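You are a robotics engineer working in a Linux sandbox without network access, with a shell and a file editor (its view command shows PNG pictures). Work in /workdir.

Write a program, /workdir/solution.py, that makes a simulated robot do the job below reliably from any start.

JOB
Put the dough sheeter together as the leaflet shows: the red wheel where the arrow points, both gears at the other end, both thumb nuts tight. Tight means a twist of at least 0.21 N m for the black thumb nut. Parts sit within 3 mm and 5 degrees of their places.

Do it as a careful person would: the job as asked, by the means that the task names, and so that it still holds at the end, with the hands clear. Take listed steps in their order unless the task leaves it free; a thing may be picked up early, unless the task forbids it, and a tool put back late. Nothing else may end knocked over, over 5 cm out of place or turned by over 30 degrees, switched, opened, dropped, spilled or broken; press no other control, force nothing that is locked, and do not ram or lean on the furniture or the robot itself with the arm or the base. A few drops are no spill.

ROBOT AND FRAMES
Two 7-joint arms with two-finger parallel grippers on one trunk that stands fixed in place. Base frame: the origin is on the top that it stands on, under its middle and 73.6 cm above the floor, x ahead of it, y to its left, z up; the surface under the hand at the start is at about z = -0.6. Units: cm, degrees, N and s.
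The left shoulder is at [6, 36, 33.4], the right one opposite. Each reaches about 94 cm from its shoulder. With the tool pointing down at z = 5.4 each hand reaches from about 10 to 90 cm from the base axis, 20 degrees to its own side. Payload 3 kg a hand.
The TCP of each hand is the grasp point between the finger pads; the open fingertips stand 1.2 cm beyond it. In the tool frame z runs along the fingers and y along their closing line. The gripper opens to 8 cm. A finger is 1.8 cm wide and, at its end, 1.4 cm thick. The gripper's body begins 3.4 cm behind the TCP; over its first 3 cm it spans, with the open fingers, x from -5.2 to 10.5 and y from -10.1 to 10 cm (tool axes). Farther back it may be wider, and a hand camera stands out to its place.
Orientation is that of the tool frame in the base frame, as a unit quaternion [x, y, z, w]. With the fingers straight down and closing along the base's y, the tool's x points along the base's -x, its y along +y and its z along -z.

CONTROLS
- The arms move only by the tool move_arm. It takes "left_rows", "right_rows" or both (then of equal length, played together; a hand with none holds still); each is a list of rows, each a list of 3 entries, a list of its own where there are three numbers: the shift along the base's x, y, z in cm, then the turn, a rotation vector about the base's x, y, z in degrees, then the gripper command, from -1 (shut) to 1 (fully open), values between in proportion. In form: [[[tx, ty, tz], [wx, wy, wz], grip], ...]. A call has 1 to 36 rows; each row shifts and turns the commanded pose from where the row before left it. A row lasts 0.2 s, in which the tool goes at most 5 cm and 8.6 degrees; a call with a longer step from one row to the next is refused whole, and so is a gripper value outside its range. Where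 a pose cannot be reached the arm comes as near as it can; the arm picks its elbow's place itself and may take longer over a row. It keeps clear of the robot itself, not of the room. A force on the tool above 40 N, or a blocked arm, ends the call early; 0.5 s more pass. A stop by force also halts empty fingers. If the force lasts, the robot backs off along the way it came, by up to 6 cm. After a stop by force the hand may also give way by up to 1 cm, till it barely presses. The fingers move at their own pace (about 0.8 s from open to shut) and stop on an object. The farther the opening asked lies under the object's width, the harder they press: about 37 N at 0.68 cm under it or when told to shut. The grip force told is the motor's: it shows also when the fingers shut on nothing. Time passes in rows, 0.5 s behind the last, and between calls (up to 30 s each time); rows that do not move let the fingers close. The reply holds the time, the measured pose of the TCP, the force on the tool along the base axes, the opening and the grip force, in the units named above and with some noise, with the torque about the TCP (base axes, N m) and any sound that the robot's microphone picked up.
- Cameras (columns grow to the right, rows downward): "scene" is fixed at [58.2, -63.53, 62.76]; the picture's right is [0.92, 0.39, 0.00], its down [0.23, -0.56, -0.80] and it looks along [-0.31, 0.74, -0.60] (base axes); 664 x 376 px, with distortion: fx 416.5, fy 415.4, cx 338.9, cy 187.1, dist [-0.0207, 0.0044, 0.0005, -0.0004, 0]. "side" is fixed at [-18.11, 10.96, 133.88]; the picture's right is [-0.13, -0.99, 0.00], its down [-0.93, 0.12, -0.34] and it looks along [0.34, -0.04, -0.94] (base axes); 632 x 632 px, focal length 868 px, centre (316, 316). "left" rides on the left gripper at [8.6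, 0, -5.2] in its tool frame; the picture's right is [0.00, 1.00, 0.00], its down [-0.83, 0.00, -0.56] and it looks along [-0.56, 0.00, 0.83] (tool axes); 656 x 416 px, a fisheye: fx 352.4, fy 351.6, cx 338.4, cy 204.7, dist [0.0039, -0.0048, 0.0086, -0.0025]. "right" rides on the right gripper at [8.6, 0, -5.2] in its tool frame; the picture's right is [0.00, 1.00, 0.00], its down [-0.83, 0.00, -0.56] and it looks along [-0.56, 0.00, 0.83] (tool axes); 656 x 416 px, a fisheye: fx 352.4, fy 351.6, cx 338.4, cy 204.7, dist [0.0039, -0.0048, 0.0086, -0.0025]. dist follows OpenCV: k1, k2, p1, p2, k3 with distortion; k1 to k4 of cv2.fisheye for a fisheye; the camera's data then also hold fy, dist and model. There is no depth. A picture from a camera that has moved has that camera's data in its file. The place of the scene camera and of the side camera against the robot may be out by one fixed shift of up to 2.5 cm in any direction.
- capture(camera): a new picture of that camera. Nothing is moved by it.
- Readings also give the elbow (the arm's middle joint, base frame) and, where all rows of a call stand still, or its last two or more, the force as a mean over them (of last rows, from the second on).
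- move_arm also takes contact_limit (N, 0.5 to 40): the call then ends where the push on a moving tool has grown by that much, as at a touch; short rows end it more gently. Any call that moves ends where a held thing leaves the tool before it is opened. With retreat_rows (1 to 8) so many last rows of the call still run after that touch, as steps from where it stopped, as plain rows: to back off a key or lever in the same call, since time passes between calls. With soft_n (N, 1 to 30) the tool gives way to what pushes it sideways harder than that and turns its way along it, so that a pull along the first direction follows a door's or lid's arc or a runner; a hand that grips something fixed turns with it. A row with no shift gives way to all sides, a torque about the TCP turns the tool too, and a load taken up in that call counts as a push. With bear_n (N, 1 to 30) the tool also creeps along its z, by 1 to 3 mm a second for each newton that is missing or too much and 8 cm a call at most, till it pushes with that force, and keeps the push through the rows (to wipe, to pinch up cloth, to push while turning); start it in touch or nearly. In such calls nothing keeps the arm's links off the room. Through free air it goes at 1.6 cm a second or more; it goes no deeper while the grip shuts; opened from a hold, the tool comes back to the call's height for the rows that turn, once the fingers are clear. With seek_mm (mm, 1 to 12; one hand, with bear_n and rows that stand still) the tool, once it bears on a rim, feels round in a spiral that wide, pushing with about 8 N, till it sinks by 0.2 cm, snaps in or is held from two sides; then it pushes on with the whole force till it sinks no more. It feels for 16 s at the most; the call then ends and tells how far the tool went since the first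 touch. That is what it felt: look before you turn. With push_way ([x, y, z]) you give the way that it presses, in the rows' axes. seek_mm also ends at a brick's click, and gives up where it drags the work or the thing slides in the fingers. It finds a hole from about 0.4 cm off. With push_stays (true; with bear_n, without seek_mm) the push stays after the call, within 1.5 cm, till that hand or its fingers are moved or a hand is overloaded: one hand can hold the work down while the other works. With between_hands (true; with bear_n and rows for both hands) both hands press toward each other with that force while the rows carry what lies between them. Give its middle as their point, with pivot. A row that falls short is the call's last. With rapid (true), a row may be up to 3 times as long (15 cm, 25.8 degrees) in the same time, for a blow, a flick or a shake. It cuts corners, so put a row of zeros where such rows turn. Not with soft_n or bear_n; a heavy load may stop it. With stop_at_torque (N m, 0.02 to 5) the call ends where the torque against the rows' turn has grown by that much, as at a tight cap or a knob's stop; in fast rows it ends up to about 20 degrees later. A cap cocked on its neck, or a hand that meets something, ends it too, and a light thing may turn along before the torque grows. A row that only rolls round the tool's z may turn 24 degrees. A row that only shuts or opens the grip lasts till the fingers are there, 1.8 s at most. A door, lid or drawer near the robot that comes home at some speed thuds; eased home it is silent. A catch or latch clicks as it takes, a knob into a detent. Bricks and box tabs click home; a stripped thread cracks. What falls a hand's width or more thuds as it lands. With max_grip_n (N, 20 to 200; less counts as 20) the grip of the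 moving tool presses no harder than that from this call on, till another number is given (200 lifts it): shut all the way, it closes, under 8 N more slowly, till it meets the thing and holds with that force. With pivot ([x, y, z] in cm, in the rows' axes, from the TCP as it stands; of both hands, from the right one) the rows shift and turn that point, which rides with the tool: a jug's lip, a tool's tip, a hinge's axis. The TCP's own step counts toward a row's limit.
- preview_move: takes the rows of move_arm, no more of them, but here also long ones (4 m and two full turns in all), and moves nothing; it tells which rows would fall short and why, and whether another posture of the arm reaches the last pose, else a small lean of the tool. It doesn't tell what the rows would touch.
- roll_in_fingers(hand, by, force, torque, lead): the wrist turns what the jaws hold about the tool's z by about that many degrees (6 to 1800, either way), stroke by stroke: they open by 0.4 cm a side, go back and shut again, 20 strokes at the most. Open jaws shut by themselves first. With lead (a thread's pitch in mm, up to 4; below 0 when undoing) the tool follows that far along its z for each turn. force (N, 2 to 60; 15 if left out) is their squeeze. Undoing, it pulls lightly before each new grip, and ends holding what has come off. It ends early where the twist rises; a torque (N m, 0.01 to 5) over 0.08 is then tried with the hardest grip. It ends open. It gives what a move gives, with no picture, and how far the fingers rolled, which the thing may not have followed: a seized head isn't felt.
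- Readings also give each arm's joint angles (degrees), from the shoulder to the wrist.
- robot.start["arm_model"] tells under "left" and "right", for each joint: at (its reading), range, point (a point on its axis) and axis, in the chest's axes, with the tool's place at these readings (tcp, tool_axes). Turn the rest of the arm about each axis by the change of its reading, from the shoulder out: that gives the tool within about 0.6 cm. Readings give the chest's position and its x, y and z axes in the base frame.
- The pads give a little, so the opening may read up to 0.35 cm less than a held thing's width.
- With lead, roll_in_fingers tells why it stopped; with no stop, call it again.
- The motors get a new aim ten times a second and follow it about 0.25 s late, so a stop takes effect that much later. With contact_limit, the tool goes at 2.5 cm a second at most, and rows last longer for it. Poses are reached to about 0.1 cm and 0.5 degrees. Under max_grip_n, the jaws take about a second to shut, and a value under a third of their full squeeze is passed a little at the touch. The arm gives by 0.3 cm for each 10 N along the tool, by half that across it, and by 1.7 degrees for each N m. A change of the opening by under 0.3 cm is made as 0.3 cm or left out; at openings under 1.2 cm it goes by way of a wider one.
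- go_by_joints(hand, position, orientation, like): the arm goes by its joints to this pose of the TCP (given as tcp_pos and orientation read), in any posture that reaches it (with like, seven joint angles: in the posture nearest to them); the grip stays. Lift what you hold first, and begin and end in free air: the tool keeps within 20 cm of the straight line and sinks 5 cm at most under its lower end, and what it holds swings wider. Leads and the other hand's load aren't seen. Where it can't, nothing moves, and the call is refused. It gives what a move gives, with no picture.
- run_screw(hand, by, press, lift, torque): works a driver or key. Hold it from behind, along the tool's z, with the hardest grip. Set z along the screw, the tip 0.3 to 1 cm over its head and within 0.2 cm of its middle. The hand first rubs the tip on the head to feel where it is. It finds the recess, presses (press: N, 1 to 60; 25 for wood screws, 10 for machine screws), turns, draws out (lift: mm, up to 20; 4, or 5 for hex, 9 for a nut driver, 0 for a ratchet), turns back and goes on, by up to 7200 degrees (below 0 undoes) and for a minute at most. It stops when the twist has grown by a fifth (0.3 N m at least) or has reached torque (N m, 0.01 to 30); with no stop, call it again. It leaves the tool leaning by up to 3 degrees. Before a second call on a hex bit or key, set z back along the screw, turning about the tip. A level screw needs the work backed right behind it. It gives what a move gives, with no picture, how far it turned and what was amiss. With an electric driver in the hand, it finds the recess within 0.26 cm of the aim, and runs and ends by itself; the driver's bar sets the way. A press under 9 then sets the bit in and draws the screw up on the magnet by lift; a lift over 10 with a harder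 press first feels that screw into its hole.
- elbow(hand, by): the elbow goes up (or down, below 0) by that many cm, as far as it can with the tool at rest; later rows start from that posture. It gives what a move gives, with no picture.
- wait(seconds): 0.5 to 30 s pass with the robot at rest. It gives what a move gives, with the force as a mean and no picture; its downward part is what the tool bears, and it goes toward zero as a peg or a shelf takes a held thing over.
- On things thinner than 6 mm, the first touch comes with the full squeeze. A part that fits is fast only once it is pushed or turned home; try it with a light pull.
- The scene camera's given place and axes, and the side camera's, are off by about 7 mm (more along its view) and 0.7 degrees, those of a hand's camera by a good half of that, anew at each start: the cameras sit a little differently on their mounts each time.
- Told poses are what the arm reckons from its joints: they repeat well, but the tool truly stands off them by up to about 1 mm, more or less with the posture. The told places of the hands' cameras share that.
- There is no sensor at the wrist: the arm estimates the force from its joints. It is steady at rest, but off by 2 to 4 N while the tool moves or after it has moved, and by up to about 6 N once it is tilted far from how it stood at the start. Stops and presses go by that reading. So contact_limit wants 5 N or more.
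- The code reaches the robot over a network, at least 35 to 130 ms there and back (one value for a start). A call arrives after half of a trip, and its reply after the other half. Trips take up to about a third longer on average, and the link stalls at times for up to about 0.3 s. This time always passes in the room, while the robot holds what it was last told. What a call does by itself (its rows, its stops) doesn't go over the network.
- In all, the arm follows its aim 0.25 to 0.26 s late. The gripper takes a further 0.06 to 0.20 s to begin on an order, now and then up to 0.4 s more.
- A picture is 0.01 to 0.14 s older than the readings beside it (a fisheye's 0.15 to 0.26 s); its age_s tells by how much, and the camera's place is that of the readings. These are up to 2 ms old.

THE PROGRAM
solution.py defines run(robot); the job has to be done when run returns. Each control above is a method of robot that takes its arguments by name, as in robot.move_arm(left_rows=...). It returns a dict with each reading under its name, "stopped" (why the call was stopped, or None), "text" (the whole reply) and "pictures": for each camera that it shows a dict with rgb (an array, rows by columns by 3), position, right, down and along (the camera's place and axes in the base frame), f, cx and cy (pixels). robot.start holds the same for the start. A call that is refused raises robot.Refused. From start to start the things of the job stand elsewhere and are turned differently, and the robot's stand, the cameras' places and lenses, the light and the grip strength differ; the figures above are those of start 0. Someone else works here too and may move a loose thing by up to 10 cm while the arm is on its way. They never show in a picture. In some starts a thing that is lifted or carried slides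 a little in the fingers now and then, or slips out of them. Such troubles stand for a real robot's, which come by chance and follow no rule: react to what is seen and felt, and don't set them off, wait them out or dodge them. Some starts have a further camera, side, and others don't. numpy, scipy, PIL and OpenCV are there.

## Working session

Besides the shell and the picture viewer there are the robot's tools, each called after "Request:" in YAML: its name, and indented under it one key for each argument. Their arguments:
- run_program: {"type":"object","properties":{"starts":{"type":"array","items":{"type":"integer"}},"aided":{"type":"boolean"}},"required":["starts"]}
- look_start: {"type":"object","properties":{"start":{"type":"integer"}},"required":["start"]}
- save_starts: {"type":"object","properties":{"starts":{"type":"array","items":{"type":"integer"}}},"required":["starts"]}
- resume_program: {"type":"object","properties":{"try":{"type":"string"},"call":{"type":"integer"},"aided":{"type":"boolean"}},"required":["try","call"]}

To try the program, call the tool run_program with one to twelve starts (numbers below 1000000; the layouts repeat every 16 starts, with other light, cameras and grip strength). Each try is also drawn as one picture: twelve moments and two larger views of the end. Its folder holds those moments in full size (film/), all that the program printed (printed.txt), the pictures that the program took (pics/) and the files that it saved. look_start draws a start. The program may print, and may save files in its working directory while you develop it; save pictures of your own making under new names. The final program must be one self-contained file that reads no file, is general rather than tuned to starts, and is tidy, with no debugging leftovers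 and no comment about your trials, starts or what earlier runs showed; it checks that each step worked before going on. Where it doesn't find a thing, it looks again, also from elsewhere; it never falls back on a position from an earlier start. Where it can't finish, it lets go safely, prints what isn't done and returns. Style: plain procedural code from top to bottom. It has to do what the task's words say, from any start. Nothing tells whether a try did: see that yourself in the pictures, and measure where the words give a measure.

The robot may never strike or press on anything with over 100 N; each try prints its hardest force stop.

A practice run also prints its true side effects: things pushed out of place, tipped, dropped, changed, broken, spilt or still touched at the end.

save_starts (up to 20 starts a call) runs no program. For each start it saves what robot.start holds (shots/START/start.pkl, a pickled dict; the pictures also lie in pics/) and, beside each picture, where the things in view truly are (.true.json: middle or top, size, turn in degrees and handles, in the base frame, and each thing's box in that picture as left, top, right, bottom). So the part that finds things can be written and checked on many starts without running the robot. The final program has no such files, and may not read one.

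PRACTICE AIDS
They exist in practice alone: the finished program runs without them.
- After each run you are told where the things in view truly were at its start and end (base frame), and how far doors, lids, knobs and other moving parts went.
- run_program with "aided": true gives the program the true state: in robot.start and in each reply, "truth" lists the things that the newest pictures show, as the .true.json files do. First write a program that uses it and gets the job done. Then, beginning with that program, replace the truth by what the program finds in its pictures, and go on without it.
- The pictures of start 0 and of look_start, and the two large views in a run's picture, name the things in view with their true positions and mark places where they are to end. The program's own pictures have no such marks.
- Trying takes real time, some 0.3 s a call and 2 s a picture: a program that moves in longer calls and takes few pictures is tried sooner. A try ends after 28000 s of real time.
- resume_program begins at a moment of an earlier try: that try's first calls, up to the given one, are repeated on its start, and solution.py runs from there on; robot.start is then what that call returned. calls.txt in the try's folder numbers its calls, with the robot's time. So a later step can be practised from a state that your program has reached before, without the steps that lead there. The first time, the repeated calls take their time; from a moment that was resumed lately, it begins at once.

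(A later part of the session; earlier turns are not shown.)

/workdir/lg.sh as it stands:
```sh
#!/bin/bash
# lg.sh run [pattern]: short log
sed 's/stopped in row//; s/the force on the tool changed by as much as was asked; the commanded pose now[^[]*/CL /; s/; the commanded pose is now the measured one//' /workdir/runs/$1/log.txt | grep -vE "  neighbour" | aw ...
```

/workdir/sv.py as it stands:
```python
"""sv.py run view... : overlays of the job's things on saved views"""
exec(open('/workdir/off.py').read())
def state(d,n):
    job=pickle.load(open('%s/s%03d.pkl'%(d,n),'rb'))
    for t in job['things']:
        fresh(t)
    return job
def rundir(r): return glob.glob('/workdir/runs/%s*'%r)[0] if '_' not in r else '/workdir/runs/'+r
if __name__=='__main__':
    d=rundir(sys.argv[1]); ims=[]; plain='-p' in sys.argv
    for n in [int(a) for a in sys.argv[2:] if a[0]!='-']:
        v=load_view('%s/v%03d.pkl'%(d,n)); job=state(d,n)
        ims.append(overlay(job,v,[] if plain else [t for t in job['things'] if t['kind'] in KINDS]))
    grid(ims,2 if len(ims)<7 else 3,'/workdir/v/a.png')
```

Request:
run_program:
  starts: [0,1,4,7,8,9,10,11,12,13,14,15]

```text
start 0: the program ran to its end; ended at 1300 s after 666 calls; force stops 1, the hardest at 65 N; side effects: none; picture: runs/020_start0/film.png
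truly, at the start (base frame, cm): wheel roller middle [13.4, -9.2, 2.4], turned 93.0 degrees; plain roller middle [33.8, -24.1, 4.4], turned -96.0 degrees; brass block middle [41.0, 18.8, 1.6], turned 91.0 degrees; brass block middle [27.7, 6.9, 1.3], turned -144.0 degrees; brass block middle [18.6, 8.8, 0.5], turned 43.0 degrees; brass block middle [35.3, -3.7, 1.3], turned 33.0 degrees; green bridge middle [39.4, 32.2, 2.7], turned 90.0 degrees; white feed plate middle [46.4, -2.6, 0.6], turned 83.0 degrees; white feed plate middle [44.2, -19.1, 0.6], turned -78.0 degrees; black thumb nut middle [3.6, 21.1, 0.2], turned 140.0 degrees; black thumb nut middle [28.9, 19.2, 1.2], turned -11.0 degrees; leaflet middle [60.9, -2.7, 12.3], turned -91.0 degrees; sheeter parts board middle [33.7, 29.1, 0.4], turned -82.0 degrees
truly, at the end (base frame, cm): wheel roller middle [33.1, -1.0, 5.0], turned -91.0 degrees; plain roller middle [33.1, 1.2, 9.2], turned -91.0 degrees; brass block middle [40.9, 18.9, 1.6], turned 90.0 degrees; brass block middle [33.2, 7.7, 11.3], turned -91.0 degrees; brass block middle [33.2, 7.7, 7.1], turned -91.0 degrees; brass block middle [32.9, -6.9, 7.1], turned -91.0 degrees; green bridge middle [39.4, 32.2, 2.7], turned 90.0 degrees; white feed plate middle [46.4, -2.6, 0.6], turned 83.0 degrees; white feed plate middle [44.2, -19.1, 0.6], turned -78.0 degrees; black thumb nut middle [3.6, 21.1, 0.2], turned 140.0 degrees; black thumb nut middle [28.9, 19.2, 1.2], turned -11.0 degrees
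The block slipped out of the fingers; looking for it.
The wheel roller slipped out of the fingers; looking for it.
The block slipped out of the fingers; looking for it.
The block slipped out of the fingers; looking for it.
Stopped: the upper block was not found.
Not done: upper block, bridge, thumb nut, thumb nut, feed plate, feed plate.

start 1: the program did not end by itself; ended at 86 s after 48 calls; force stops 0; side effects: none; picture: runs/020_start1/film.png
truly, at the start (base frame, cm): wheel roller middle [27.0, -20.5, 2.8], turned 173.0 degrees; plain roller middle [29.5, -40.4, 4.7], turned -120.0 degrees; brass block middle [38.8, 31.6, 2.0], turned -149.0 degrees; brass block middle [24.7, 19.0, 2.0], turned -36.0 degrees; brass block middle [17.1, -5.7, 1.0], turned 6.0 degrees; brass block middle [14.2, 3.9, 1.0], turned -116.0 degrees; green bridge middle [35.4, 19.0, 3.0], turned 62.0 degrees; white feed plate middle [58.3, 20.7, 1.1], turned 78.0 degrees; white feed plate middle [43.2, -36.3, 1.1], turned -124.0 degrees; black thumb nut middle [28.6, 26.3, 1.6], turned 77.0 degrees; black thumb nut middle [49.4, -0.1, 0.7], turned 170.0 degrees; leaflet middle [62.7, -11.5, 13.4], turned -92.0 degrees; sheeter parts board middle [29.1, 21.9, 0.8], turned -103.0 degrees
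truly, at the end (base frame, cm): wheel roller middle [27.0, -20.5, 2.8], turned 173.0 degrees; plain roller middle [29.5, -40.4, 4.7], turned -120.0 degrees; brass block middle [38.8, 31.6, 2.0], turned -149.0 degrees; brass block middle [24.7, 19.0, 2.0], turned -36.0 degrees; brass block middle [17.1, -5.7, 1.0], turned 6.0 degrees; brass block middle [14.2, 3.9, 1.0], turned -116.0 degrees; green bridge middle [35.4, 19.0, 3.0], turned 62.0 degrees; white feed plate middle [58.3, 20.7, 1.1], turned 78.0 degrees; white feed plate middle [43.2, -36.3, 1.1], turned -124.0 degrees; black thumb nut middle [28.6, 26.3, 1.6], turned 77.0 degrees; black thumb nut middle [49.4, -0.1, 0.7], turned 170.0 degrees; leaflet middle [62.7, -11.5, 13.4], turned -92.0 degrees; sheeter parts board middle [29.1, 21.9, 0.8], turned -103.0 degrees; roller rest middle [25.3, -38.8, 2.4], turned -120.0 degrees

start 4: the program did not end by itself; ended at 81 s after 47 calls; force stops 0; side effects: none; picture: runs/020_start4/film.png
truly, at the start (base frame, cm): wheel roller middle [32.7, -41.1, 2.2], turned 149.0 degrees; plain roller middle [36.7, -24.9, 4.2], turned -58.0 degrees; brass block middle [29.1, 6.5, 1.2], turned 15.0 degrees; brass block middle [15.1, 3.0, 0.4], turned 5.0 degrees; brass block middle [45.8, 12.1, 0.4], turned -26.0 degrees; brass block middle [35.6, -0.7, 1.2], turned 168.0 degrees; green bridge middle [37.6, 25.2, 2.4], turned -85.0 degrees; white feed plate middle [47.6, 27.6, 0.5], turned 98.0 degrees; white feed plate middle [59.4, -29.9, 0.5], turned -42.0 degrees; black thumb nut middle [12.3, 24.7, 0.1], turned 15.0 degrees; black thumb nut middle [19.2, -8.8, 0.1], turned -115.0 degrees; leaflet middle [63.0, 0.7, 12.2], turned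 -84.0 degrees; roller rest middle [33.2, -27.9, 1.8], turned -58.0 degrees
truly, at the end (base frame, cm): wheel roller middle [32.7, -41.1, 2.2], turned 149.0 degrees; plain roller middle [36.7, -24.9, 4.2], turned -58.0 degrees; brass block middle [29.1, 6.5, 1.2], turned 15.0 degrees; brass block middle [15.1, 3.0, 0.4], turned 5.0 degrees; brass block middle [45.8, 12.1, 0.4], turned -26.0 degrees; brass block middle [35.6, -0.7, 1.2], turned 168.0 degrees; green bridge middle [37.6, 25.2, 2.4], turned -85.0 degrees; white feed plate middle [47.6, 27.6, 0.5], turned 98.0 degrees; white feed plate middle [59.4, -29.9, 0.5], turned -42.0 degrees; black thumb nut middle [12.3, 24.7, 0.1], turned 15.0 degrees; black thumb nut middle [19.2, -8.8, 0.1], turned -115.0 degrees; leaflet middle [63.0, 0.7, 12.2], turned -84.0 degrees; sheeter parts board middle [31.3, 24.7, 0.2], turned -85.0 degrees; roller rest middle [33.2, -27.9, 1.8], turned -58.0 degrees

start 7: the program ran to its end; ended at 840 s after 447 calls; force stops 0; side effects: none; picture: runs/020_start7/film.png
truly, at the start (base frame, cm): wheel roller middle [18.1, -8.5, 2.6], turned 177.0 degrees; plain roller middle [38.7, -17.3, 4.5], turned -63.0 degrees; brass block middle [6.6, 19.9, 0.8], turned -138.0 degrees; brass block middle [43.3, 9.1, 0.8], turned -110.0 degrees; brass block middle [36.3, 33.7, 1.9], turned 145.0 degrees; brass block middle [21.9, 33.3, 1.9], turned 53.0 degrees; green bridge middle [48.1, 39.5, 1.1], turned 174.0 degrees; white feed plate middle [13.8, 8.3, 0.9], turned -104.0 degrees; white feed plate middle [44.7, 0.1, 0.9], turned -77.0 degrees; black thumb nut middle [28.5, 40.8, 1.6], turned -23.0 degrees; black thumb nut middle [28.5, 27.4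, 1.6], turned 121.0 degrees; leaflet middle [58.2, 14.6, 13.1], turned -85.0 degrees
truly, at the end (base frame, cm): wheel roller middle [31.6, 1.8, 5.1], turned -85.0 degrees; plain roller middle [31.4, 3.9, 9.2], turned -85.0 degrees; brass block middle [6.6, 19.9, 0.8], turned -138.0 degrees; brass block middle [30.8, 10.2, 7.1], turned -84.0 degrees; brass block middle [32.1, -3.8, 7.1], turned -85.0 degrees; brass block middle [30.8, 10.2, 11.2], turned -85.0 degrees; green bridge middle [48.1, 39.5, 1.1], turned 174.0 degrees; white feed plate middle [13.8, 8.3, 0.9], turned -104.0 degrees; white feed plate middle [44.7, 0.1, 0.9], turned -77.0 degrees; black thumb nut middle [28.5, 40.8, 1.6], turned -23.0 degrees; black thumb nut middle [28.5, 27.4, 1.6], turned 121.0 degrees
Stopped: the upper block could not be fitted.
Not done: upper block, bridge, thumb nut, thumb nut, feed plate, feed plate.

start 8: the program ran to its end; ended at 1663 s after 845 calls; force stops 0; side effects: none; picture: runs/020_start8/film.png
truly, at the start (base frame, cm): wheel roller middle [10.2, -12.3, 2.3], turned 77.0 degrees; plain roller middle [31.2, -25.8, 4.3], turned -101.0 degrees; brass block middle [47.1, 40.7, 0.7], turned 73.0 degrees; brass block middle [20.6, -1.1, 0.4], turned 62.0 degrees; brass block middle [11.6, 19.2, 0.4], turned 72.0 degrees; brass block middle [26.3, -10.6, 0.4], turned 74.0 degrees; green bridge middle [39.0, 26.6, 2.4], turned 79.0 degrees; white feed plate middle [54.7, 30.6, 0.5], turned -156.0 degrees; white feed plate middle [43.2, -14.4, 0.5], turned 94.0 degrees; black thumb nut middle [17.2, 29.9, 0.0], turned -146.0 degrees; black thumb nut middle [31.5, 21.5, 0.6], turned 79.0 degrees; leaflet middle [60.1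, 1.2, 11.8], turned -96.0 degrees; sheeter parts board middle [34.2, 34.1, 0.2], turned -95.0 degrees
truly, at the end (base frame, cm): wheel roller middle [32.2, 2.5, 4.9], turned -96.0 degrees; plain roller middle [32.5, 4.7, 9.2], turned -96.0 degrees; brass block middle [33.0, 11.3, 11.3], turned 84.0 degrees; brass block middle [33.0, 11.3, 7.0], turned 85.0 degrees; brass block middle [31.6, -3.4, 7.0], turned 85.0 degrees; brass block middle [31.6, -3.4, 11.3], turned 84.0 degrees; green bridge middle [32.4, 4.0, 14.0], turned 84.0 degrees; white feed plate middle [38.5, 3.3, 7.5], turned -96.0 degrees; white feed plate middle [26.2, 4.6, 7.5], turned -96.0 degrees; black thumb nut middle [31.0, 11.5, 14.1], turned 136.0 degrees; black thumb nut middle [33.7, -3.6, 14.1], turned -6.0 degrees
The dough sheeter is put together.

start 9: the program ran to its end; ended at 1482 s after 697 calls; force stops 0; side effects: none; picture: runs/020_start9/film.png
truly, at the start (base frame, cm): wheel roller middle [21.8, -17.9, 3.0], turned 177.0 degrees; plain roller middle [36.8, -14.7, 4.5], turned -87.0 degrees; brass block middle [24.1, 22.8, 0.7], turned 57.0 degrees; brass block middle [19.3, 35.2, 1.8], turned -77.0 degrees; brass block middle [15.6, 16.8, 0.7], turned 34.0 degrees; brass block middle [56.4, 40.4, 0.7], turned 180.0 degrees; green bridge middle [31.8, 43.6, 2.9], turned 115.0 degrees; white feed plate middle [43.0, 38.6, 0.8], turned -89.0 degrees; white feed plate middle [54.8, -20.6, 0.8], turned 149.0 degrees; black thumb nut middle [22.5, 28.1, 1.4], turned 88.0 degrees; black thumb nut middle [41.2, 26.0, 0.4], turned -7.0 degrees; leaflet middle [59.1, 12.1, 12.6], turned -84.0 degrees; roller rest middle [32.2, -15.6, 2.2],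 turned -87.0 degrees; sheeter parts board middle [25.4, 38.9, 0.6], turned -84.0 degrees
truly, at the end (base frame, cm): wheel roller middle [31.6, 7.9, 5.2], turned -84.0 degrees; plain roller middle [31.3, 10.1, 9.4], turned -85.0 degrees; brass block middle [30.7, 16.6, 7.3], turned -84.0 degrees; brass block middle [30.7, 16.6, 11.5], turned 96.0 degrees; brass block middle [32.1, 2.1, 7.3], turned 96.0 degrees; brass block middle [32.1, 2.1, 11.5], turned -84.0 degrees; green bridge middle [31.4, 9.4, 14.1], turned 96.0 degrees; white feed plate middle [37.4, 10.0, 7.7], turned -84.0 degrees; white feed plate middle [25.4, 8.8, 7.7], turned -85.0 degrees; black thumb nut middle [28.6, 16.4, 14.2], turned -110.0 degrees; black thumb nut middle [34.2, 2.4, 14.2], turned -142.0 degrees
The dough sheeter is put together.

start 10: the program ran to its end; ended at 2730 s after 1365 calls; force stops 0; side effects: none; picture: runs/020_start10/film.png
truly, at the start (base frame, cm): wheel roller middle [14.2, -16.8, 2.3], turned -176.0 degrees; plain roller middle [41.1, -17.2, 4.4], turned -110.0 degrees; brass block middle [46.4, 50.7, 0.4], turned -150.0 degrees; brass block middle [15.5, 21.5, 0.3], turned 153.0 degrees; brass block middle [32.3, 60.8, 0.3], turned -3.0 degrees; brass block middle [34.4, 5.0, 1.2], turned -58.0 degrees; green bridge middle [44.5, 22.3, 1.4], turned 122.0 degrees; white feed plate middle [51.8, 42.2, 0.4], turned -95.0 degrees; white feed plate middle [14.0, 8.0, 0.4], turned 31.0 degrees; black thumb nut middle [36.2, 55.4, 0.4], turned 143.0 degrees; black thumb nut middle [36.1, 41.7, 1.0], turned -118.0 degrees; leaflet middle [61.5, 13.7, 11.9], turned -94.0 degrees; sheeter parts board middle [33.1, 42.3, 0.1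], turned -94.0 degrees
truly, at the end (base frame, cm): wheel roller middle [33.6, 14.2, 5.0], turned -94.0 degrees; plain roller middle [33.8, 16.4, 9.5], turned -94.0 degrees; brass block middle [33.2, 8.0, 11.7], turned 86.0 degrees; brass block middle [34.2, 23.4, 11.7], turned 86.0 degrees; brass block middle [33.2, 8.0, 7.3], turned 86.0 degrees; green bridge middle [33.7, 15.7, 14.5], turned 86.0 degrees; white feed plate middle [40.1, 15.2, 7.7], turned -94.0 degrees; white feed plate middle [27.4, 16.2, 7.7], turned 86.0 degrees; black thumb nut middle [32.1, 23.5, 14.7], turned -4.0 degrees; black thumb nut middle [35.4, 7.8, 14.7], turned -161.0 degrees
The dough sheeter is put together.

start 11: the program ran to its end; ended at 679 s after 245 calls; force stops 0; side effects: none; picture: runs/020_start11/film.png
truly, at the start (base frame, cm): wheel roller middle [5.1, -17.8, 3.2], turned 153.0 degrees; plain roller middle [22.2, -16.6, 4.7], turned -74.0 degrees; brass block middle [20.7, 29.8, 1.0], turned -11.0 degrees; brass block middle [20.9, 41.0, 1.0], turned 61.0 degrees; brass block middle [19.8, 9.3, 1.0], turned -23.0 degrees; brass block middle [14.6, 14.0, 1.0], turned 16.0 degrees; green bridge middle [44.8, 12.4, 2.1], turned -62.0 degrees; white feed plate middle [55.6, 27.9, 1.1], turned 11.0 degrees; white feed plate middle [48.9, -4.5, 1.1], turned 84.0 degrees; black thumb nut middle [42.4, 33.2, 1.7], turned -18.0 degrees; black thumb nut middle [27.4, 21.9, 1.6], turned 164.0 degrees; leaflet middle [63.4, 0.1, 13.2], turned -93.0 degrees; sheeter parts board middle [35.9, 30.2, 0.8], turned -94.0 degrees
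truly, at the end (base frame, cm): wheel roller middle [3.8, -20.7, 3.2], turned 158.0 degrees; plain roller middle [22.2, -16.6, 4.7], turned -74.0 degrees; brass block middle [20.7, 29.8, 1.0], turned -11.0 degrees; brass block middle [20.9, 41.0, 1.0], turned 61.0 degrees; brass block middle [19.8, 9.3, 1.0], turned -23.0 degrees; brass block middle [14.6, 14.0, 1.0], turned 16.0 degrees; green bridge middle [58.0, 38.8, 1.3], turned 180.0 degrees; white feed plate middle [55.6, 27.9, 1.1], turned 11.0 degrees; white feed plate middle [48.9, -4.5, 1.1], turned 84.0 degrees; black thumb nut middle [42.4, 33.2, 1.7], turned -18.0 degrees; black thumb nut middle [27.4, 21.9, 1.6], turned 164.0 degrees
Stopped: the wheel roller could not be fitted.
Not done: wheel roller, lower block, lower block, plain roller, upper block, upper block, bridge, thumb nut, thumb nut, feed plate, feed plate.

start 12: the program ran to its end; ended at 1629 s after 796 calls; force stops 0; side effects: none; picture: runs/020_start12/film.png
truly, at the start (base frame, cm): wheel roller middle [17.0, -19.7, 2.8], turned 141.0 degrees; plain roller middle [36.7, -27.3, 4.3], turned -79.0 degrees; brass block middle [28.2, 41.4, 0.6], turned -113.0 degrees; brass block middle [16.3, 1.1, 0.6], turned 162.0 degrees; brass block middle [11.0, 22.3, 0.6], turned 26.0 degrees; brass block middle [22.3, 29.3, 1.5], turned 154.0 degrees; green bridge middle [38.8, 20.7, 2.6], turned -92.0 degrees; white feed plate middle [50.4, 26.0, 0.7], turned -34.0 degrees; white feed plate middle [54.8, -38.1, 0.7], turned 159.0 degrees; black thumb nut middle [27.0, 19.0, 1.2], turned 156.0 degrees; black thumb nut middle [36.8, 8.6, 0.3], turned -105.0 degrees; leaflet middle [57.8, -2.0, 12.1],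 turned -82.0 degrees; sheeter parts board middle [30.8, 23.3, 0.4], turned -85.0 degrees
truly, at the end (base frame, cm): wheel roller middle [35.7, -4.2, 4.8], turned -85.0 degrees; plain roller middle [35.5, -2.2, 8.9], turned -85.0 degrees; brass block middle [36.1, -9.8, 10.9], turned 95.0 degrees; brass block middle [35.0, 4.1, 6.8], turned 95.0 degrees; brass block middle [36.2, -9.8, 6.8], turned 95.0 degrees; brass block middle [35.0, 4.0, 10.9], turned 95.0 degrees; green bridge middle [35.6, -2.9, 13.4], turned -85.0 degrees; white feed plate middle [29.8, -3.3, 7.3], turned 95.0 degrees; white feed plate middle [41.3, -2.4, 7.3], turned 95.0 degrees; black thumb nut middle [33.0, 3.8, 13.5], turned -141.0 degrees; black thumb nut middle [38.1, -9.7, 13.5], turned 44.0 degrees
The dough sheeter is put together.

start 13: the program did not end by itself; ended at 78 s after 46 calls; force stops 0; side effects: none; picture: runs/020_start13/film.png
truly, at the start (base frame, cm): wheel roller middle [47.7, -8.5, 2.3], turned 86.0 degrees; plain roller middle [36.7, -25.4, 4.1], turned -103.0 degrees; brass block middle [31.0, 24.4, 1.6], turned -167.0 degrees; brass block middle [48.3, 4.8, 0.6], turned -80.0 degrees; brass block middle [19.6, 2.0, 0.6], turned 69.0 degrees; brass block middle [57.3, 29.8, 0.6], turned -121.0 degrees; green bridge middle [42.5, 24.4, 2.7], turned -75.0 degrees; white feed plate middle [17.0, 45.0, 0.7], turned -50.0 degrees; white feed plate middle [20.6, -7.1, 0.7], turned 127.0 degrees; black thumb nut middle [45.2, 42.8, 0.2], turned -151.0 degrees; black thumb nut middle [27.1, 31.3, 1.3], turned 32.0 degrees; leaflet middle [62.5, 0.1, 13.0], turned -92.0 degrees; sheeter parts board middle [34.5, 27.1, 0.5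], turned -90.0 degrees; roller rest middle [32.5, -25.1, 1.9], turned -103.0 degrees
truly, at the end (base frame, cm): wheel roller middle [47.7, -8.5, 2.3], turned 86.0 degrees; plain roller middle [36.7, -25.4, 4.1], turned -103.0 degrees; brass block middle [31.0, 24.4, 1.6], turned -167.0 degrees; brass block middle [48.3, 4.8, 0.6], turned -80.0 degrees; brass block middle [19.6, 2.0, 0.6], turned 69.0 degrees; brass block middle [57.3, 29.8, 0.6], turned -121.0 degrees; green bridge middle [42.5, 24.4, 2.7], turned -75.0 degrees; white feed plate middle [17.0, 45.0, 0.7], turned -50.0 degrees; white feed plate middle [20.6, -7.1, 0.7], turned 127.0 degrees; black thumb nut middle [45.2, 42.8, 0.2], turned -151.0 degrees; black thumb nut middle [27.1, 31.3, 1.3], turned 32.0 degrees; sheeter parts board middle [34.5, 27.1, 0.5], turned -90.0 degrees; roller rest middle [32.5, -25.1, 1.9], turned -103.0 degrees; leaflet middle [62.5, 0.1, 13.0], turned -92.0 degrees

start 14: the program ran to its end; ended at 1087 s after 621 calls; force stops 0; side effects: none; picture: runs/020_start14/film.png
truly, at the start (base frame, cm): wheel roller middle [16.9, -5.9, 2.1], turned -120.0 degrees; plain roller middle [29.7, -15.8, 4.1], turned -110.0 degrees; brass block middle [21.8, 25.9, 0.4], turned -87.0 degrees; brass block middle [19.3, 19.7, 0.4], turned -30.0 degrees; brass block middle [10.7, 21.2, 0.4], turned 18.0 degrees; brass block middle [46.4, 17.7, 0.4], turned 110.0 degrees; green bridge middle [39.8, 45.6, 2.4], turned -65.0 degrees; white feed plate middle [54.3, 46.0, 0.5], turned -18.0 degrees; white feed plate middle [41.7, -15.2, 0.5], turned -90.0 degrees; black thumb nut middle [33.0, 56.7, 0.4], turned 79.0 degrees; black thumb nut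 middle [35.5, 35.9, 1.0], turned -81.0 degrees; leaflet middle [61.2, 15.1, 12.0], turned -87.0 degrees; sheeter parts board middle [31.6, 42.9, 0.2], turned -69.0 degrees
truly, at the end (base frame, cm): wheel roller middle [33.5, 12.2, 4.7], turned -87.0 degrees; plain roller middle [33.4, 14.2, 8.8], turned -87.0 degrees; brass block middle [33.0, 20.7, 6.7], turned -87.0 degrees; brass block middle [26.5, 30.8, 1.6], turned 111.0 degrees; brass block middle [10.7, 21.2, 0.4], turned 18.0 degrees; brass block middle [33.8, 6.5, 6.7], turned 93.0 degrees; green bridge middle [39.8, 45.6, 2.4], turned -65.0 degrees; white feed plate middle [54.3, 46.0, 0.5], turned -18.0 degrees; white feed plate middle [41.7, -15.2, 0.5], turned -90.0 degrees; black thumb nut middle [33.0, 56.7, 0.4], turned 79.0 degrees; black thumb nut middle [35.5, 35.9, 1.0], turned -81.0 degrees
The wheel roller slipped out of the fingers; looking for it.
The block slipped out of the fingers; looking for it.
The block slipped out of the fingers; looking for it.
Stopped: the upper block could not be fitted.
Not done: upper block, upper block, bridge, thumb nut, thumb nut, feed plate, feed plate.

start 15: the program did not end by itself; ended at 73 s after 45 calls; force stops 0; side effects: none; picture: runs/020_start15/film.png
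truly, at the start (base frame, cm): wheel roller middle [35.1, -28.5, 4.5], turned -65.0 degrees; plain roller middle [42.7, -22.6, 4.5], turned -65.0 degrees; brass block middle [29.6, 49.9, 0.8], turned -13.0 degrees; brass block middle [35.0, 2.1, 1.4], turned -25.0 degrees; brass block middle [19.7, 15.8, 0.6], turned -153.0 degrees; brass block middle [46.6, 5.2, 0.6], turned 75.0 degrees; green bridge middle [32.7, 27.3, 2.3], turned -107.0 degrees; white feed plate middle [52.4, 38.9, 0.7], turned 160.0 degrees; white feed plate middle [13.2, -12.3, 0.7], turned 77.0 degrees; black thumb nut middle [37.7, 43.1, 1.1], turned 52.0 degrees; black thumb nut middle [26.7, 32.5, 1.1], turned 77.0 degrees; leaflet middle [60.7, 6.6, 12.2], turned -88.0 degrees; sheeter parts board middle [29.1, 36.3, 0.3], turned -103.0 degrees
truly, at the end (base frame, cm): wheel roller middle [35.1, -28.5, 4.5], turned -65.0 degrees; plain roller middle [42.7, -22.6, 4.5], turned -65.0 degrees; brass block middle [29.6, 49.9, 0.8], turned -13.0 degrees; brass block middle [35.0, 2.1, 1.4], turned -25.0 degrees; brass block middle [19.7, 15.8, 0.6], turned -153.0 degrees; brass block middle [46.6, 5.2, 0.6], turned 75.0 degrees; green bridge middle [32.7, 27.3, 2.3], turned -107.0 degrees; white feed plate middle [52.4, 38.9, 0.7], turned 160.0 degrees; white feed plate middle [13.2, -12.3, 0.7], turned 77.0 degrees; black thumb nut middle [37.7, 43.1, 1.1], turned 52.0 degrees; black thumb nut middle [26.7, 32.5, 1.1], turned 77.0 degrees; sheeter parts board middle [29.1, 36.3, 0.3], turned -103.0 degrees; roller rest middle [38.7, -25.3, 2.1], turned -65.0 degrees; leaflet middle [60.7, 6.6, 12.2], turned -88.0 degrees
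```

```bash
cd /workdir; free -m; for s in 1 4 13 15; do echo == $s; cat runs/020_start$s/printed.txt | tail -5; tail -3 runs/020_start$s/log.txt | cut -c1-200; tail -2 runs/020_start$s/calls.txt | cut -c1-200; ls runs/020_start$s | grep -v pkl; done; dmesg 2>/dev/null | tail -10
```

```text
               total        used        free      shared  buff/cache   available
Mem:            3984         308        3727          13         144        3675
Swap:              0           0           0
== 1
[  75    7] near [35.52 -8.61 -0.02] -92.85187800633244 0.9399452792856878 [array([-0.48,  0.23,  0.98]), array([ 0.17, -0.17,  0.65])]
47 85.4 s go_by_joints
48 85.5 s capture
calls.txt
film
film.png
log.txt
pics
printed.txt
solution.py
== 4
[  76    8] near [35.94 -1.6  -0.73] -85.0485518653696 0.9766451702807872 [array([-0.1 ,  0.19, -0.13]), array([ 0.01, -0.32, -0.04])]
46 80.5 s go_by_joints
47 80.6 s capture
calls.txt
film
film.png
log.txt
pics
printed.txt
solution.py
== 13
[  77    8] near [34.7   1.06 -0.38] -92.07049867208752 0.9190427848573344 [array([ 0.38, -0.31,  0.03]), array([-0.05,  0.1 ,  0.56])]
45 77.4 s go_by_joints
46 77.5 s capture
calls.txt
film
film.png
log.txt
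pics
printed.txt
solution.py
== 15
[  82    9] near [32.83  5.6  -0.51] -88.14119677078284 1.0267335020642923 [array([0.28, 0.24, 0.07]), array([0.16, 0.49, 0.01])]
44 72.3 s go_by_joints
45 72.5 s capture
calls.txt
film
film.png
log.txt
pics
printed.txt
solution.py
```

```bash
cd /workdir && cat src/g_room.py
```

```text
# ---------------------------------------------------------------- the frame and the room

def find_frame(job):
    """Finds the frame in the first pictures; tells whether its edges fit."""
    views, best = job['views'], (0, None, None, None)
    green = from_above(job, views, ['green'], 0.4, [])
    (_, place, yaw), = map_peaks(green, [('green', 0, 9.5, 8, 0.5)], range(-180, 0, 6), 1, 10)
    frame = job['frame'] = make_thing('frame', pose((*place, -0.4), turn(Z, yaw)), 1.0)
    job['things'] = [frame]
    near = best_views(job, views, frame, 12)
    poses = [frame['pose'] @ pose(axes=turn(Z, quarter + off)) for quarter in (0, 90) for off in range(-9, 10, 3)]
    for scale in (0.94, 1.0, 1.06, 0.88, 1.12):
        frame['scale'], job['mounts'] = scale, dict(job['told mounts'])
        frame['pose'], = best_poses(job, near[:6], frame, poses, (2, 2, 0.75), 1)
        share = calibrate(job, near, (12, 8, 5, 4, 3, 2))
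        if share > best[0]:
            best = share, frame['pose'], frame['scale'], job['mounts']
        if share > 0.48:
            break
    _, frame['pose'], frame['scale'], job['mounts'] = best
    return best[0] > 0.36


def table_height(job):
    return job['frame']['pose'][2, 3]


def on_table(job, margin):
    """Which cells of the maps lie within the walls."""
    return (job['bounds'][1:, 3] - GRID @ job['bounds'][1:, :2].T).min(-1) > margin


def find_walls(job, wood):
    """Takes each edge of the table, but the robot's own, for a wall."""
    bounds = [[0, 0, -1, -table_height(job)]]
    for bearing, nearest in ((0, 62), (90, 40), (-90, 40)):
        best = 0, None, None
        for angle in bearing + np.arange(-15, 15.1, 0.5):
            normal = turn(Z, angle)[:, 0]
            offsets = np.maximum(GRID @ normal[:2], 0).ravel()
            profile = np.bincount((offsets / CELL).astype(int), wood.ravel())
            step = np.convolve(profile, np.r_[-np.ones(6), np.ones(6)], 'same')
            step[:int(nearest / CELL)] = step[-20:] = 0
            if step.max() > best[0]:
                best = step.max(), normal, step.argmax() * CELL
        bounds.append([*best[1], max(best[2], 36 * abs(best[1][1]) + 15)])
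    job['bounds'] = np.array(bounds)


def find_leaflet(job, wood):
    """The leaflet hides the wood behind the frame and leans away from the robot."""
    bare = (1 - wood) * on_table(job, 1) * (GRID[..., 0] > job['frame']['pose'][0, 3] + 8)
    best = 0, None
    patches = [('bare', 4, 4, 20.5, 0.4), ('wood', -2, 1.5, 20.5, 0)]
    for _, place, yaw in map_peaks({'bare': bare, 'wood': wood}, patches, range(-30, 31, 3), 4, 3):
        for scale in (0.96, 1.0, 1.04):
            poses = [pose((*place, table_height(job)), turn(Z, yaw + off - 90) @ turn(X, LEAFLET_LEAN))
                     @ pose((0, 15.3 * scale, 0)) for off in range(-6, 7, 2)]
            sheet = make_thing('leaflet', poses[3], scale, SHEET)
            views = best_views(job, job['views'], sheet, 6)
            at, share = fit_thing(job, views, sheet, best_poses(job, views, sheet, poses, (3, 4, 0), 1)[0],
                                  (1, 1, 1, 0.1, 0.1, 2), (8, 5, 3))
            if share > best[0]:
                best = share, make_thing('leaflet', at, scale, LEAFLET)
        if best[0] > 0.5:
            break
    job['things'].append(best[1])
    return best[0]


def footprint(thing, margin):
    """Which cells of the maps lie under a thing's bounding box."""
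    points = thing_points(thing, pose(axes=turn(Z, -heading(thing['pose'][:3, 0])) @ thing['pose'][:3, :3]))[:, :2]
    local = (GRID - thing['pose'][:2, 3]) @ turn(Z, heading(thing['pose'][:3, 0]))[:2, :2]
    return ((local > points.min(0) - margin) & (local < points.max(0) + margin)).all(-1)


def stripe_map(job):
    """Where the table bears the boldly striped wood of the parts board and the roller rest."""
    grain = from_above(job, job['views'], ['grain'], table_height(job) + 1, job['things'])['grain']
    across, down = cv2.Sobel(grain, -1, 1, 0), cv2.Sobel(grain, -1, 0, 1)
    xx, yy, xy = (cv2.GaussianBlur(square, (0, 0), 1.5) for square in (across * across, down * down, across * down))
    bold = np.sqrt(np.hypot(xx - yy, 2 * xy))
    usual = np.median(bold[on_table(job, 2) & (bold > 0.002)])
    return cv2.medianBlur(ramp(bold, 1.3 * usual, 2.6 * usual).astype(np.float32), 5)


def striped_patch(job, stripes, region):
    """The pose and half sizes of the largest striped rectangle in a region."""
    (_, place, _), = map_peaks({'stripes': stripes}, [('stripes', 0, 8, 8, 0)], [0], 1, 1, region)
    steps, best = np.arange(-20, 20, CELL), (-np.inf, None, None)
    spots = np.stack(np.meshgrid(steps, steps, indexing='ij'), -1)
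    for yaw in np.arange(0, 90, 1.5):
        cells = (place + spots @ turn(Z, yaw)[:2, :2].T - GRID[0, 0]) / CELL
        local, spans = sample(stripes * region, cells[..., ::-1]) - 0.36, [slice(50, 110)] * 2
        for axis in (0, 1, 0, 1):
            sums = np.r_[0, np.cumsum((local[:, spans[1]] if axis == 0 else local[spans[0]].T).sum(1))]
            first, last = np.indices((len(sums),) * 2)
            gain = np.where(np.abs((last - first) * CELL - 20) < 6, sums[last] - sums[first], -np.inf)
            spans[axis] = slice(*np.unravel_index(gain.argmax(), gain.shape))
        low, high = (steps[0] + CELL * (np.array(ends) - 0.5) for ends in zip(*[(span.start, span.stop) for span in spans]))
        at = pose((*place, table_height(job)), turn(Z, yaw)) @ pose((*(low + high) / 2, 0))
        best = max(best, (gain.max(), at, (high - low) / 2 - 0.4), key=lambda trial: trial[0])
    return best[1:]


def find_stands(job):
    """Finds the roller rest by its forks, under a roller or in a striped patch; the other patch is the board."""
    stripes = stripe_map(job)
    filled, region, seeds = stripes.copy(), on_table(job, 0) & ~footprint(job['frame'], 0), []
    for thing in job['things']:
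        if thing['kind'] in KINDS and thing_points(thing)[:, 2].min() > table_height(job) + 0.6:
            filled[footprint(thing, 0.5) & (stripes < 0.6)] = 0.6
            if 'roller' in thing['kind']:
                under = pose((*thing['pose'][:2, 3], table_height(job)), turn(Z, heading(thing['pose'][:3, 0])))
                seeds += [under @ pose((0, a * 4.56, 0)) for a in SIGNS]
    at, half = striped_patch(job, filled, region)
    seeds += [at, striped_patch(job, filled, region & ~footprint(make_thing('board', at, 1.0, parts_board(*half)), 1))[0]]
    rest, fits = make_thing('rest', at, job['frame']['scale']), []
    for rest['pose'] in seeds:
        views = best_views(job, job['views'], rest, 6)
        poses = [rest['pose'] @ pose(axes=turn(Z, quarter + off)) for quarter in (0, 90) for off in range(-9, 10, 3)]
        guess, = best_poses(job, views[:4], rest, poses, (3, 3, 0), 1)
        fits.append(fit_thing(job, views, rest, guess, (1, 1, 0.1, 0.1, 0.1, 3)))
    rest['pose'] = max(fits, key=lambda fit: fit[1])[0]
    at, half = striped_patch(job, filled, region & ~footprint(rest, 1))
    boards = [make_thing('board', at @ pose(axes=turn(Z, 90 * quarter)), 1.0,
                         parts_board(*np.maximum(np.roll(half, quarter) + (0.6, -0.1), 10))) for quarter in range(4)]

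    def stripes_on_rails(board):
        points = thing_points(board)
        cells = (points[points[:, 2] > table_height(job) + 1.5, :2] - GRID[0, 0]) / CELL
        return sample(stripes, cells[None, :, ::-1]).mean()

    job['things'] += [rest, min(boards, key=stripes_on_rails)]
```

```bash
cd /workdir; ./lg.sh 020_start0 "  !|sound|doubtful|seated\?|refused|no route|no plan|candidate|plan |closed|lifted|dragg|crowding|inspect" 190
```

```text
[  73   12] candidate wheel roller [ 13.56 -10.51   2.2 ] 0.45 7
[  96   20] candidate plain roller [ 33.81 -24.75   4.11] 0.36 12
[ 102   22] candidate bridge [39.46 32.07  1.35] 0.5 1
[ 107   24] candidate plate [46.29 -2.6  -0.6 ] 0.6 0
[ 107   24] candidate plate [ 44.19 -19.11  -0.7 ] 0.55 0
[ 147   29] candidate block [35.23 -3.69  1.3 ] 0.53 2
[ 147   29] candidate block [18.69  8.73  0.47] 0.51 1
[ 147   29] candidate block [40.97 18.72  1.37] 0.46 2
[ 147   29] candidate block [27.79  6.89  1.3 ] 0.45 3
[ 191   39] candidate nut [ 3.54 21.05 -0.08] 0.53 2
[ 191   39] candidate nut [28.81 19.02  1.05] 0.46 5
[ 191   39] candidate nut [ 32.92 -26.37   1.7 ] 0.29 140
[ 228   45] crowding [('block', array([35.23, -3.69,  1.3 ])), ('block', array([27.79,  6.89,  1.3 ]))]
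[ 236   46] inspect block ['v024', 'v025'] 0.5 [35.34 -3.71  1.26] [ 0.11 -0.02 -0.05] [0. 0. 1.]
[ 257   64] dragging 0.8 [266.3 -14.7  11.5   0.1   1. ] [0.08 4.09 0.  ]
[ 273   64]   ! creep glide left  10 (left hand): CL [40.36 -4.11  4.89] off [-0.03 -0.06  0.68] 0.3 F [1.9, -0.3, 2.5] w 7.99
[ 279   64] dragged [-0.01  3.88  0.16] [1.6, -2.4, 5.6] v028
[ 284   66] crowding [('block', array([35.44,  0.18,  1.26])), ('block', array([27.79,  6.89,  1.3 ]))]
[ 296   68] inspect block ['v029', 'v030'] 0.54 [27.71  6.84  1.11] [-0.08 -0.05 -0.19] [-0.  0.  1.]
[ 304   76] plan block right shift -1.5 tilt 19 [-0.15  1.13  1.  ] 8.0 15.0 0
[ 317   76] closed 2.24 2.58 [-1.9, 0.2, 1.8] 36.9
[ 320   76]   ! rise glide right  10 (right hand): the held thing left the tool [27.02  7.78 12.29] off [ 0.02  0.06 -4.83] 0.2 F [0.2, 0.9, 0.2] w 0.0
[ 332   77] candidate block [28.67  6.15  1.54] 0.53 90
[ 336   80] crowding [('block', array([35.44,  0.18,  1.26])), ('block', array([28.67,  6.15,  1.54]))]
[ 347   81] inspect block ['v037', 'v038'] 0.56 [28.63  6.11  1.47] [-0.04 -0.04 -0.06] [ 0.  1. -0.]
[ 357   89] plan block right shift -1.3 tilt 50 [-0.15  1.25 -0.94] 8.0 15.0 0
[ 369   91] crowding [('block', array([35.44,  0.18,  1.26])), ('block', array([28.63,  6.11,  1.47]))]
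[ 382   92] inspect block ['v040', 'v041'] 0.58 [35.27  0.36  1.1 ] [-0.17  0.18 -0.16] [0. 0. 1.]
[ 388   99] plan block right shift -1.3 tilt 10 [ 0.01 -0.49  1.19] 4.2 9.0 0
[ 403   99] closed 2.24 2.58 [0.3, 1.4, 5.5] 36.8
[ 407   99] lifted 2.24 [-0.1, 0.3, -1.4] [0.02, -0.03, -0.14]
[ 407   99] seat doubtful 0.26
[ 422  100]   ! creep glide right  11 (right hand): CL [ 48.12 -37.33   1.76] off [0.04 0.01 0.38] 0.3 F [-1.4, 0.4, 1.1] w 2.24
[ 427  102] crowding [('block', array([28.63,  6.11,  1.47]))]
[ 438  103] inspect block ['v045', 'v046'] 0.59 [28.62  6.21  1.63] [-0.    0.1   0.16] [ 0.  1. -0.]
[ 445  110] plan block right shift -1.3 tilt 25 [-0.04  1.56 -0.81] 8.0 15.0 0
[ 461  110] closed 7.17 2.58 [-1.7, 3.0, 0.7] 33.9
[ 467  113] crowding [('block', array([28.81,  6.06,  1.63]))]
[ 474  114] inspect block ['v049', 'v050'] 0.52 [28.64  6.14  1.53] [-0.17  0.08 -0.1 ] [-0.  1.  0.]
[ 483  121] plan block right shift -1.2 tilt 26 [0.12 1.28 1.47] 7.1 15.0 0
[ 496  124] crowding [('block', array([28.64,  6.14,  1.53]))]
[ 504  125] inspect block ['v052', 'v053'] 0.54 [28.68  6.17  1.59] [0.03 0.03 0.06] [0. 1. 0.]
[ 513  132] plan block right shift -1.3 tilt 26 [-0.14  1.27  1.49] 8.0 16.5 0
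[ 530  132] closed 0.0 2.58 [-0.8, 0.7, 0.5] 27.2
[ 534  132]   ! rise glide right  3 (right hand): the force on the tool passed its limit at 65 N (the readings are from after the [27.66  8.13  3.07] off [  0.21   0.85 -16.28] 3.3 F [1.5, 7
[ 537  135] crowding [('block', array([28.56,  6.28,  1.56]))]
[ 540  138] no route right [  15.4   46.3   53.8  126.8  -76.4   63.8 -189. ] [  26.57    8.6    40.    143.52  -45.65   25.2  -168.31]
[ 551  139] inspect block ['v056', 'v057', 'v058'] 0.59 [29.9   5.11  1.53] [ 1.34 -1.17 -0.03] [-0.  1.  0.]
[ 571  156] dragging 0.45 [ 85.8 -16.3  21.5   0.3   1. ] [ 0.78 -4.64 -0.  ]
[ 586  156]   ! creep glide right  10 (right hand): CL [25.42  5.17  5.92] off [0.15 0.05 0.34] 0.2 F [0.6, 0.8, 2.7] w 7.99
[ 593  156] dragged [ 0.83 -4.55 -0.21] [1.1, 2.6, 9.4] v061
[ 598  159] crowding [('block', array([30.54,  0.64,  1.53]))]
[ 605  159] inspect block ['v062', 'v063'] 0.53 [30.43  0.52  1.53] [-0.11 -0.13  0.  ] [ 0.  1. -0.]
[ 614  167] plan block right shift -1.4 tilt 13 [-0.15  1.16 -0.13] 4.4 9.0 0
[ 628  167] closed 2.52 2.58 [-0.9, 0.4, 2.6] 36.7
[ 633  167] lifted 2.48 [-0.2, 0.5, -1.1] [0.09, 0.09, -0.03]
[ 634  167] seat doubtful 0.24
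[ 654  171] crowding []
[ 665  172] inspect wheel roller ['v067', 'v068'] 0.39 [ 13.42 -10.56   2.07] [-0.14 -0.05 -0.13] [0.09 0.   1.  ]
[ 665  172] plan wheel roller left exact 7.2 tilt 10 [-0.74  0.    0.  ] 6.0 10.5 0
[ 674  172] closed 3.98 3.97 [-1.0, 0.0, 1.1] 37.3
[ 677  172] lifted 3.98 [-0.1, -0.3, -4.4] [-0.13, -0.03, -0.24]
[ 683  173]   ! creep glide left  5 (left hand): the held thing left the tool [33.08  1.21 17.85] off [0.01 0.01 1.94] 0.3 F [1.0, -0.7, 1.9] w 2.62
[ 684  173] seat doubtful 0.14
[ 702  175] inspect block ['v076', 'v077'] 0.56 [41.06 18.77  1.49] [0.09 0.05 0.13] [0. 0. 1.]
[ 704  176] plan block left exact 9.1 tilt 0 [0.   0.   0.85] 4.2 7.5 0
[ 713  176] closed 2.24 2.24 [-0.1, -0.3, 1.9] 37.2
[ 715  176]   ! rise glide left  4 (left hand): the held thing left the tool [40.96 18.73  6.97] off [-0.01 -0.04 -2.87] 0.2 F [0.6, 0.3, -0.1] w 0.0
[ 791  188] inspect block ['v104', 'v105'] 0.58 [18.56  8.8   0.4 ] [-0.13  0.07 -0.07] [0. 0. 1.]
[ 793  189] plan block right exact 8.8 tilt 10 [ 0.   -0.15  0.84] 4.2 9.0 0
[ 801  189] closed 2.24 2.24 [0.1, 0.7, 0.5] 36.8
[ 804  189] lifted 2.24 [-0.8, -0.5, -0.8] [0.23, -0.01, -0.11]
[ 843  190] inspect block ['v114', 'v115'] 0.61 [ 48.02 -36.76   0.38] [ 0.02  0.24 -0.13] [0. 0. 1.]
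[ 844  191] plan block right exact 8.6 tilt 0 [0.   0.   0.85] 4.2 7.5 0
[ 854  192] closed 2.24 2.24 [0.5, 0.2, 0.4] 36.7
[ 857  192] lifted 2.24 [-0.4, 0.6, -1.4] [0.01, 0.07, -0.11]
[ 892  193] inspect plain roller ['v124', 'v125'] 0.44 [ 33.77 -24.84   4.23] [-0.04 -0.1   0.12] [0.01 0.   1.  ]
[ 893  194] plan plain roller right exact 3.7 tilt 5 [0. 0. 0.] 6.0 7.5 0
[ 904  194] closed 3.98 3.97 [-3.5, -0.6, 6.9] 37.0
[ 907  194] lifted 3.98 [-0.8, 0.0, -3.5] [0.13, -0.07, -0.17]
[ 945  196] inspect block ['v134', 'v135'] 0.6 [14.27 14.58  0.71] [ 0.27 -0.42 -0.09] [-0.  1.  0.]
[ 947  197] plan block right shift 20.7 tilt 30 [ 0.   -0.48  0.28] 4.2 7.5 0
[ 958  198] closed 2.31 2.24 [0.0, -0.1, 0.4] 37.3
[ 963  198] lifted 2.31 [0.8, 0.2, -0.7] [-0.02, 0.14, -0.07]
[ 966  198] refused right [ 34.06  25.66  40.   136.85 114.16  26.93  17.39] it found no way there; nothing moved
[ 973  198]   ! creep glide right  10 (right hand): CL [14.52 14.39  1.15] off [ 0.11 -0.04  0.3 ] 0.1 F [-0.5, -0.1, 1.4] w 2.31
[ 981  199] inspect block ['v139', 'v140'] 0.58 [14.34 14.65  0.61] [ 0.12  0.02 -0.07] [-0.  1.  0.]
[ 982  200] plan block right shift 24.8 tilt 30 [ 0.   -0.74  0.43] 4.2 7.5 0
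[ 994  200] closed 2.31 2.24 [0.3, 2.0, 1.7] 37.5
[ 998  200] lifted 2.31 [0.4, 0.3, -0.6] [0.14, -0.01, -0.14]
[1001  200] refused right [ 33.84  25.42  40.   137.15 114.47  27.11  16.63] it found no way there; nothing moved
[1018  201] inspect block ['v144', 'v145'] 0.51 [14.42 14.52  0.72] [ 0.22 -0.16  0.08] [0.07 1.   0.02]
[1019  202] plan block right shift 28.6 tilt 29 [ 0.   -0.74  0.43] 4.2 7.5 0
[1031  202] closed 2.31 2.24 [-1.6, 0.8, 2.0] 37.2
[1034  202]   ! rise glide right  6 (right hand): the held thing left the tool [14.67 14.18  7.62] off [ 0.02  0.06 -1.33] 0.3 F [0.2, 0.1, 1.0] w 0.0
[1045  205] no route right [ 47.8  41.8  19.3  78.   24.6  90.6 100.2] [152.34  51.54 -60.    91.48  16.32  93.95  40.04]
[1047  207] no route right [ 47.8  41.8  19.3  78.   24.6  90.6 100.2] [-19.67 -72.   100.    89.63  35.99 102.4   26.13]
[1054  208] no route right [ 60.6 -23.3  20.4 156.8  34.9  41.3  19.4] [-19.67 -72.   100.    89.63  35.99 102.4   26.13]
[1056  210] no route right [ 60.6 -23.3  20.4 156.8  34.9  41.3  19.4] [152.34  51.54 -60.    91.48  16.32  93.95  40.04]
[1062  211] candidate block [12.5   8.59  0.44] 0.59 2
[1068  212] inspect block ['v152', 'v153'] 0.58 [12.49  8.62  0.39] [-0.    0.03 -0.04] [ 0. -0.  1.]
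[1069  213] plan block right shift 3.0 tilt 0 [0.   0.   0.55] 4.8 7.5 0
[1082  213] closed 2.79 2.78 [0.0, 1.0, 0.3] 37.4
[1086  213] lifted 2.79 [0.3, 1.0, -1.2] [0.01, -0.03, -0.08]
[1104  214] inspect block ['v157', 'v158'] 0.59 [15.97 13.04  0.25] [-0.03  0.04 -0.26] [-0.  0.  1.]
[1105  214] plan block right exact 9.5 tilt 0 [0.   0.   1.15] 4.2 7.5 0
[1113  214] closed 2.24 2.24 [0.0, 0.4, 0.5] 36.6
[1116  214] lifted 1.6 [0.4, -0.5, -1.1] [0.25, 0.0, -0.18]
[1117  214] seat doubtful 0.25
```

```bash
cd /workdir && export OMP_NUM_THREADS=1; awk '/^\[ 347/,/^\[ 551/' runs/020_start0/log.txt | grep -vE "neighbour|crowding|checkpoint" | awk '{if($0~/cramped/){n++; if(n>1) next} else n=0; print}' | cut -c1-330 | grep -vE "^\[ (38[0-9]|39[0-9]|40[0-9]|41[0-9]|42[0-9])"; python3 sv.py 020_start0 39 48 51 55
```

```text
[ 347   81] inspect block ['v037', 'v038'] 0.56 [28.63  6.11  1.47] [-0.04 -0.04 -0.06] [ 0.  1. -0.]
[ 357   88] cramped 1.29 0.9 0.55 [155.4  49.7   2.5  -0.3  -0.5   1.5   8. ]
[ 357   89] plan block right shift -1.3 tilt 50 [-0.15  1.25 -0.94] 8.0 15.0 0
[ 363   89] still there v039 0.54 0.2 [ 0.23 -0.08  0.  ] 2.0
[ 438  103] inspect block ['v045', 'v046'] 0.59 [28.62  6.21  1.63] [-0.    0.1   0.16] [ 0.  1. -0.]
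[ 445  110] cramped 1.34 0.89 0.53 [326.6 -36.4  -0.7  -0.3   0.5   1.6   8. ]
[ 445  110] plan block right shift -1.3 tilt 25 [-0.04  1.56 -0.81] 8.0 15.0 0
[ 453  110] still there v047 0.57 0.61 [ 0.11 -0.13  0.  ] 0.3
[ 458  110] still there v048 0.66 1.0 [ 0.07 -0.02 -0.  ] 0.2
[ 460  110] take right True [ 0.04 -0.05  0.05]
[ 461  110] closed 7.17 2.58 [-1.7, 3.0, 0.7] 33.9
[ 474  114] inspect block ['v049', 'v050'] 0.52 [28.64  6.14  1.53] [-0.17  0.08 -0.1 ] [-0.  1.  0.]
[ 483  121] cramped 1.28 0.79 0.46 [329.6 -37.8  -2.1  -0.3   0.5   1.7   7.8]
[ 483  121] plan block right shift -1.2 tilt 26 [0.12 1.28 1.47] 7.1 15.0 0
[ 491  121] still there v051 0.6 0.0 [ 0.05 -0.09  0.  ] 1.6
[ 504  125] inspect block ['v052', 'v053'] 0.54 [28.68  6.17  1.59] [0.03 0.03 0.06] [0. 1. 0.]
[ 513  132] cramped 1.32 0.69 0.51 [311.2 -25.4   5.2  -0.8   0.    1.8   8. ]
[ 513  132] plan block right shift -1.3 tilt 26 [-0.14  1.27  1.49] 8.0 16.5 0
[ 523  132] still there v054 0.59 1.0 [ 0.12 -0.15  0.  ] 0.3
[ 528  132] still there v055 0.53 1.0 [-0.24  0.26 -0.03] 0.1
[ 529  132] take right True [-0.04  0.18  0.  ]
[ 530  132] closed 0.0 2.58 [-0.8, 0.7, 0.5] 27.2
[ 534  132]   ! rise glide right stopped in row 3 (right hand): the force on the tool passed its limit at 65 N (the readings are from after the [27.66  8.13  3.07] off [  0.21   0.85 -16.28] 3.3 F [1.5, 7.6, 7.6] w 3.74
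[ 540  138] no route right [  15.4   46.3   53.8  126.8  -76.4   63.8 -189. ] [  26.57    8.6    40.    143.52  -45.65   25.2  -168.31]
[ 551  139] inspect block ['v056', 'v057', 'v058'] 0.59 [29.9   5.11  1.53] [ 1.34 -1.17 -0.03] [-0.  1.  0.]
```

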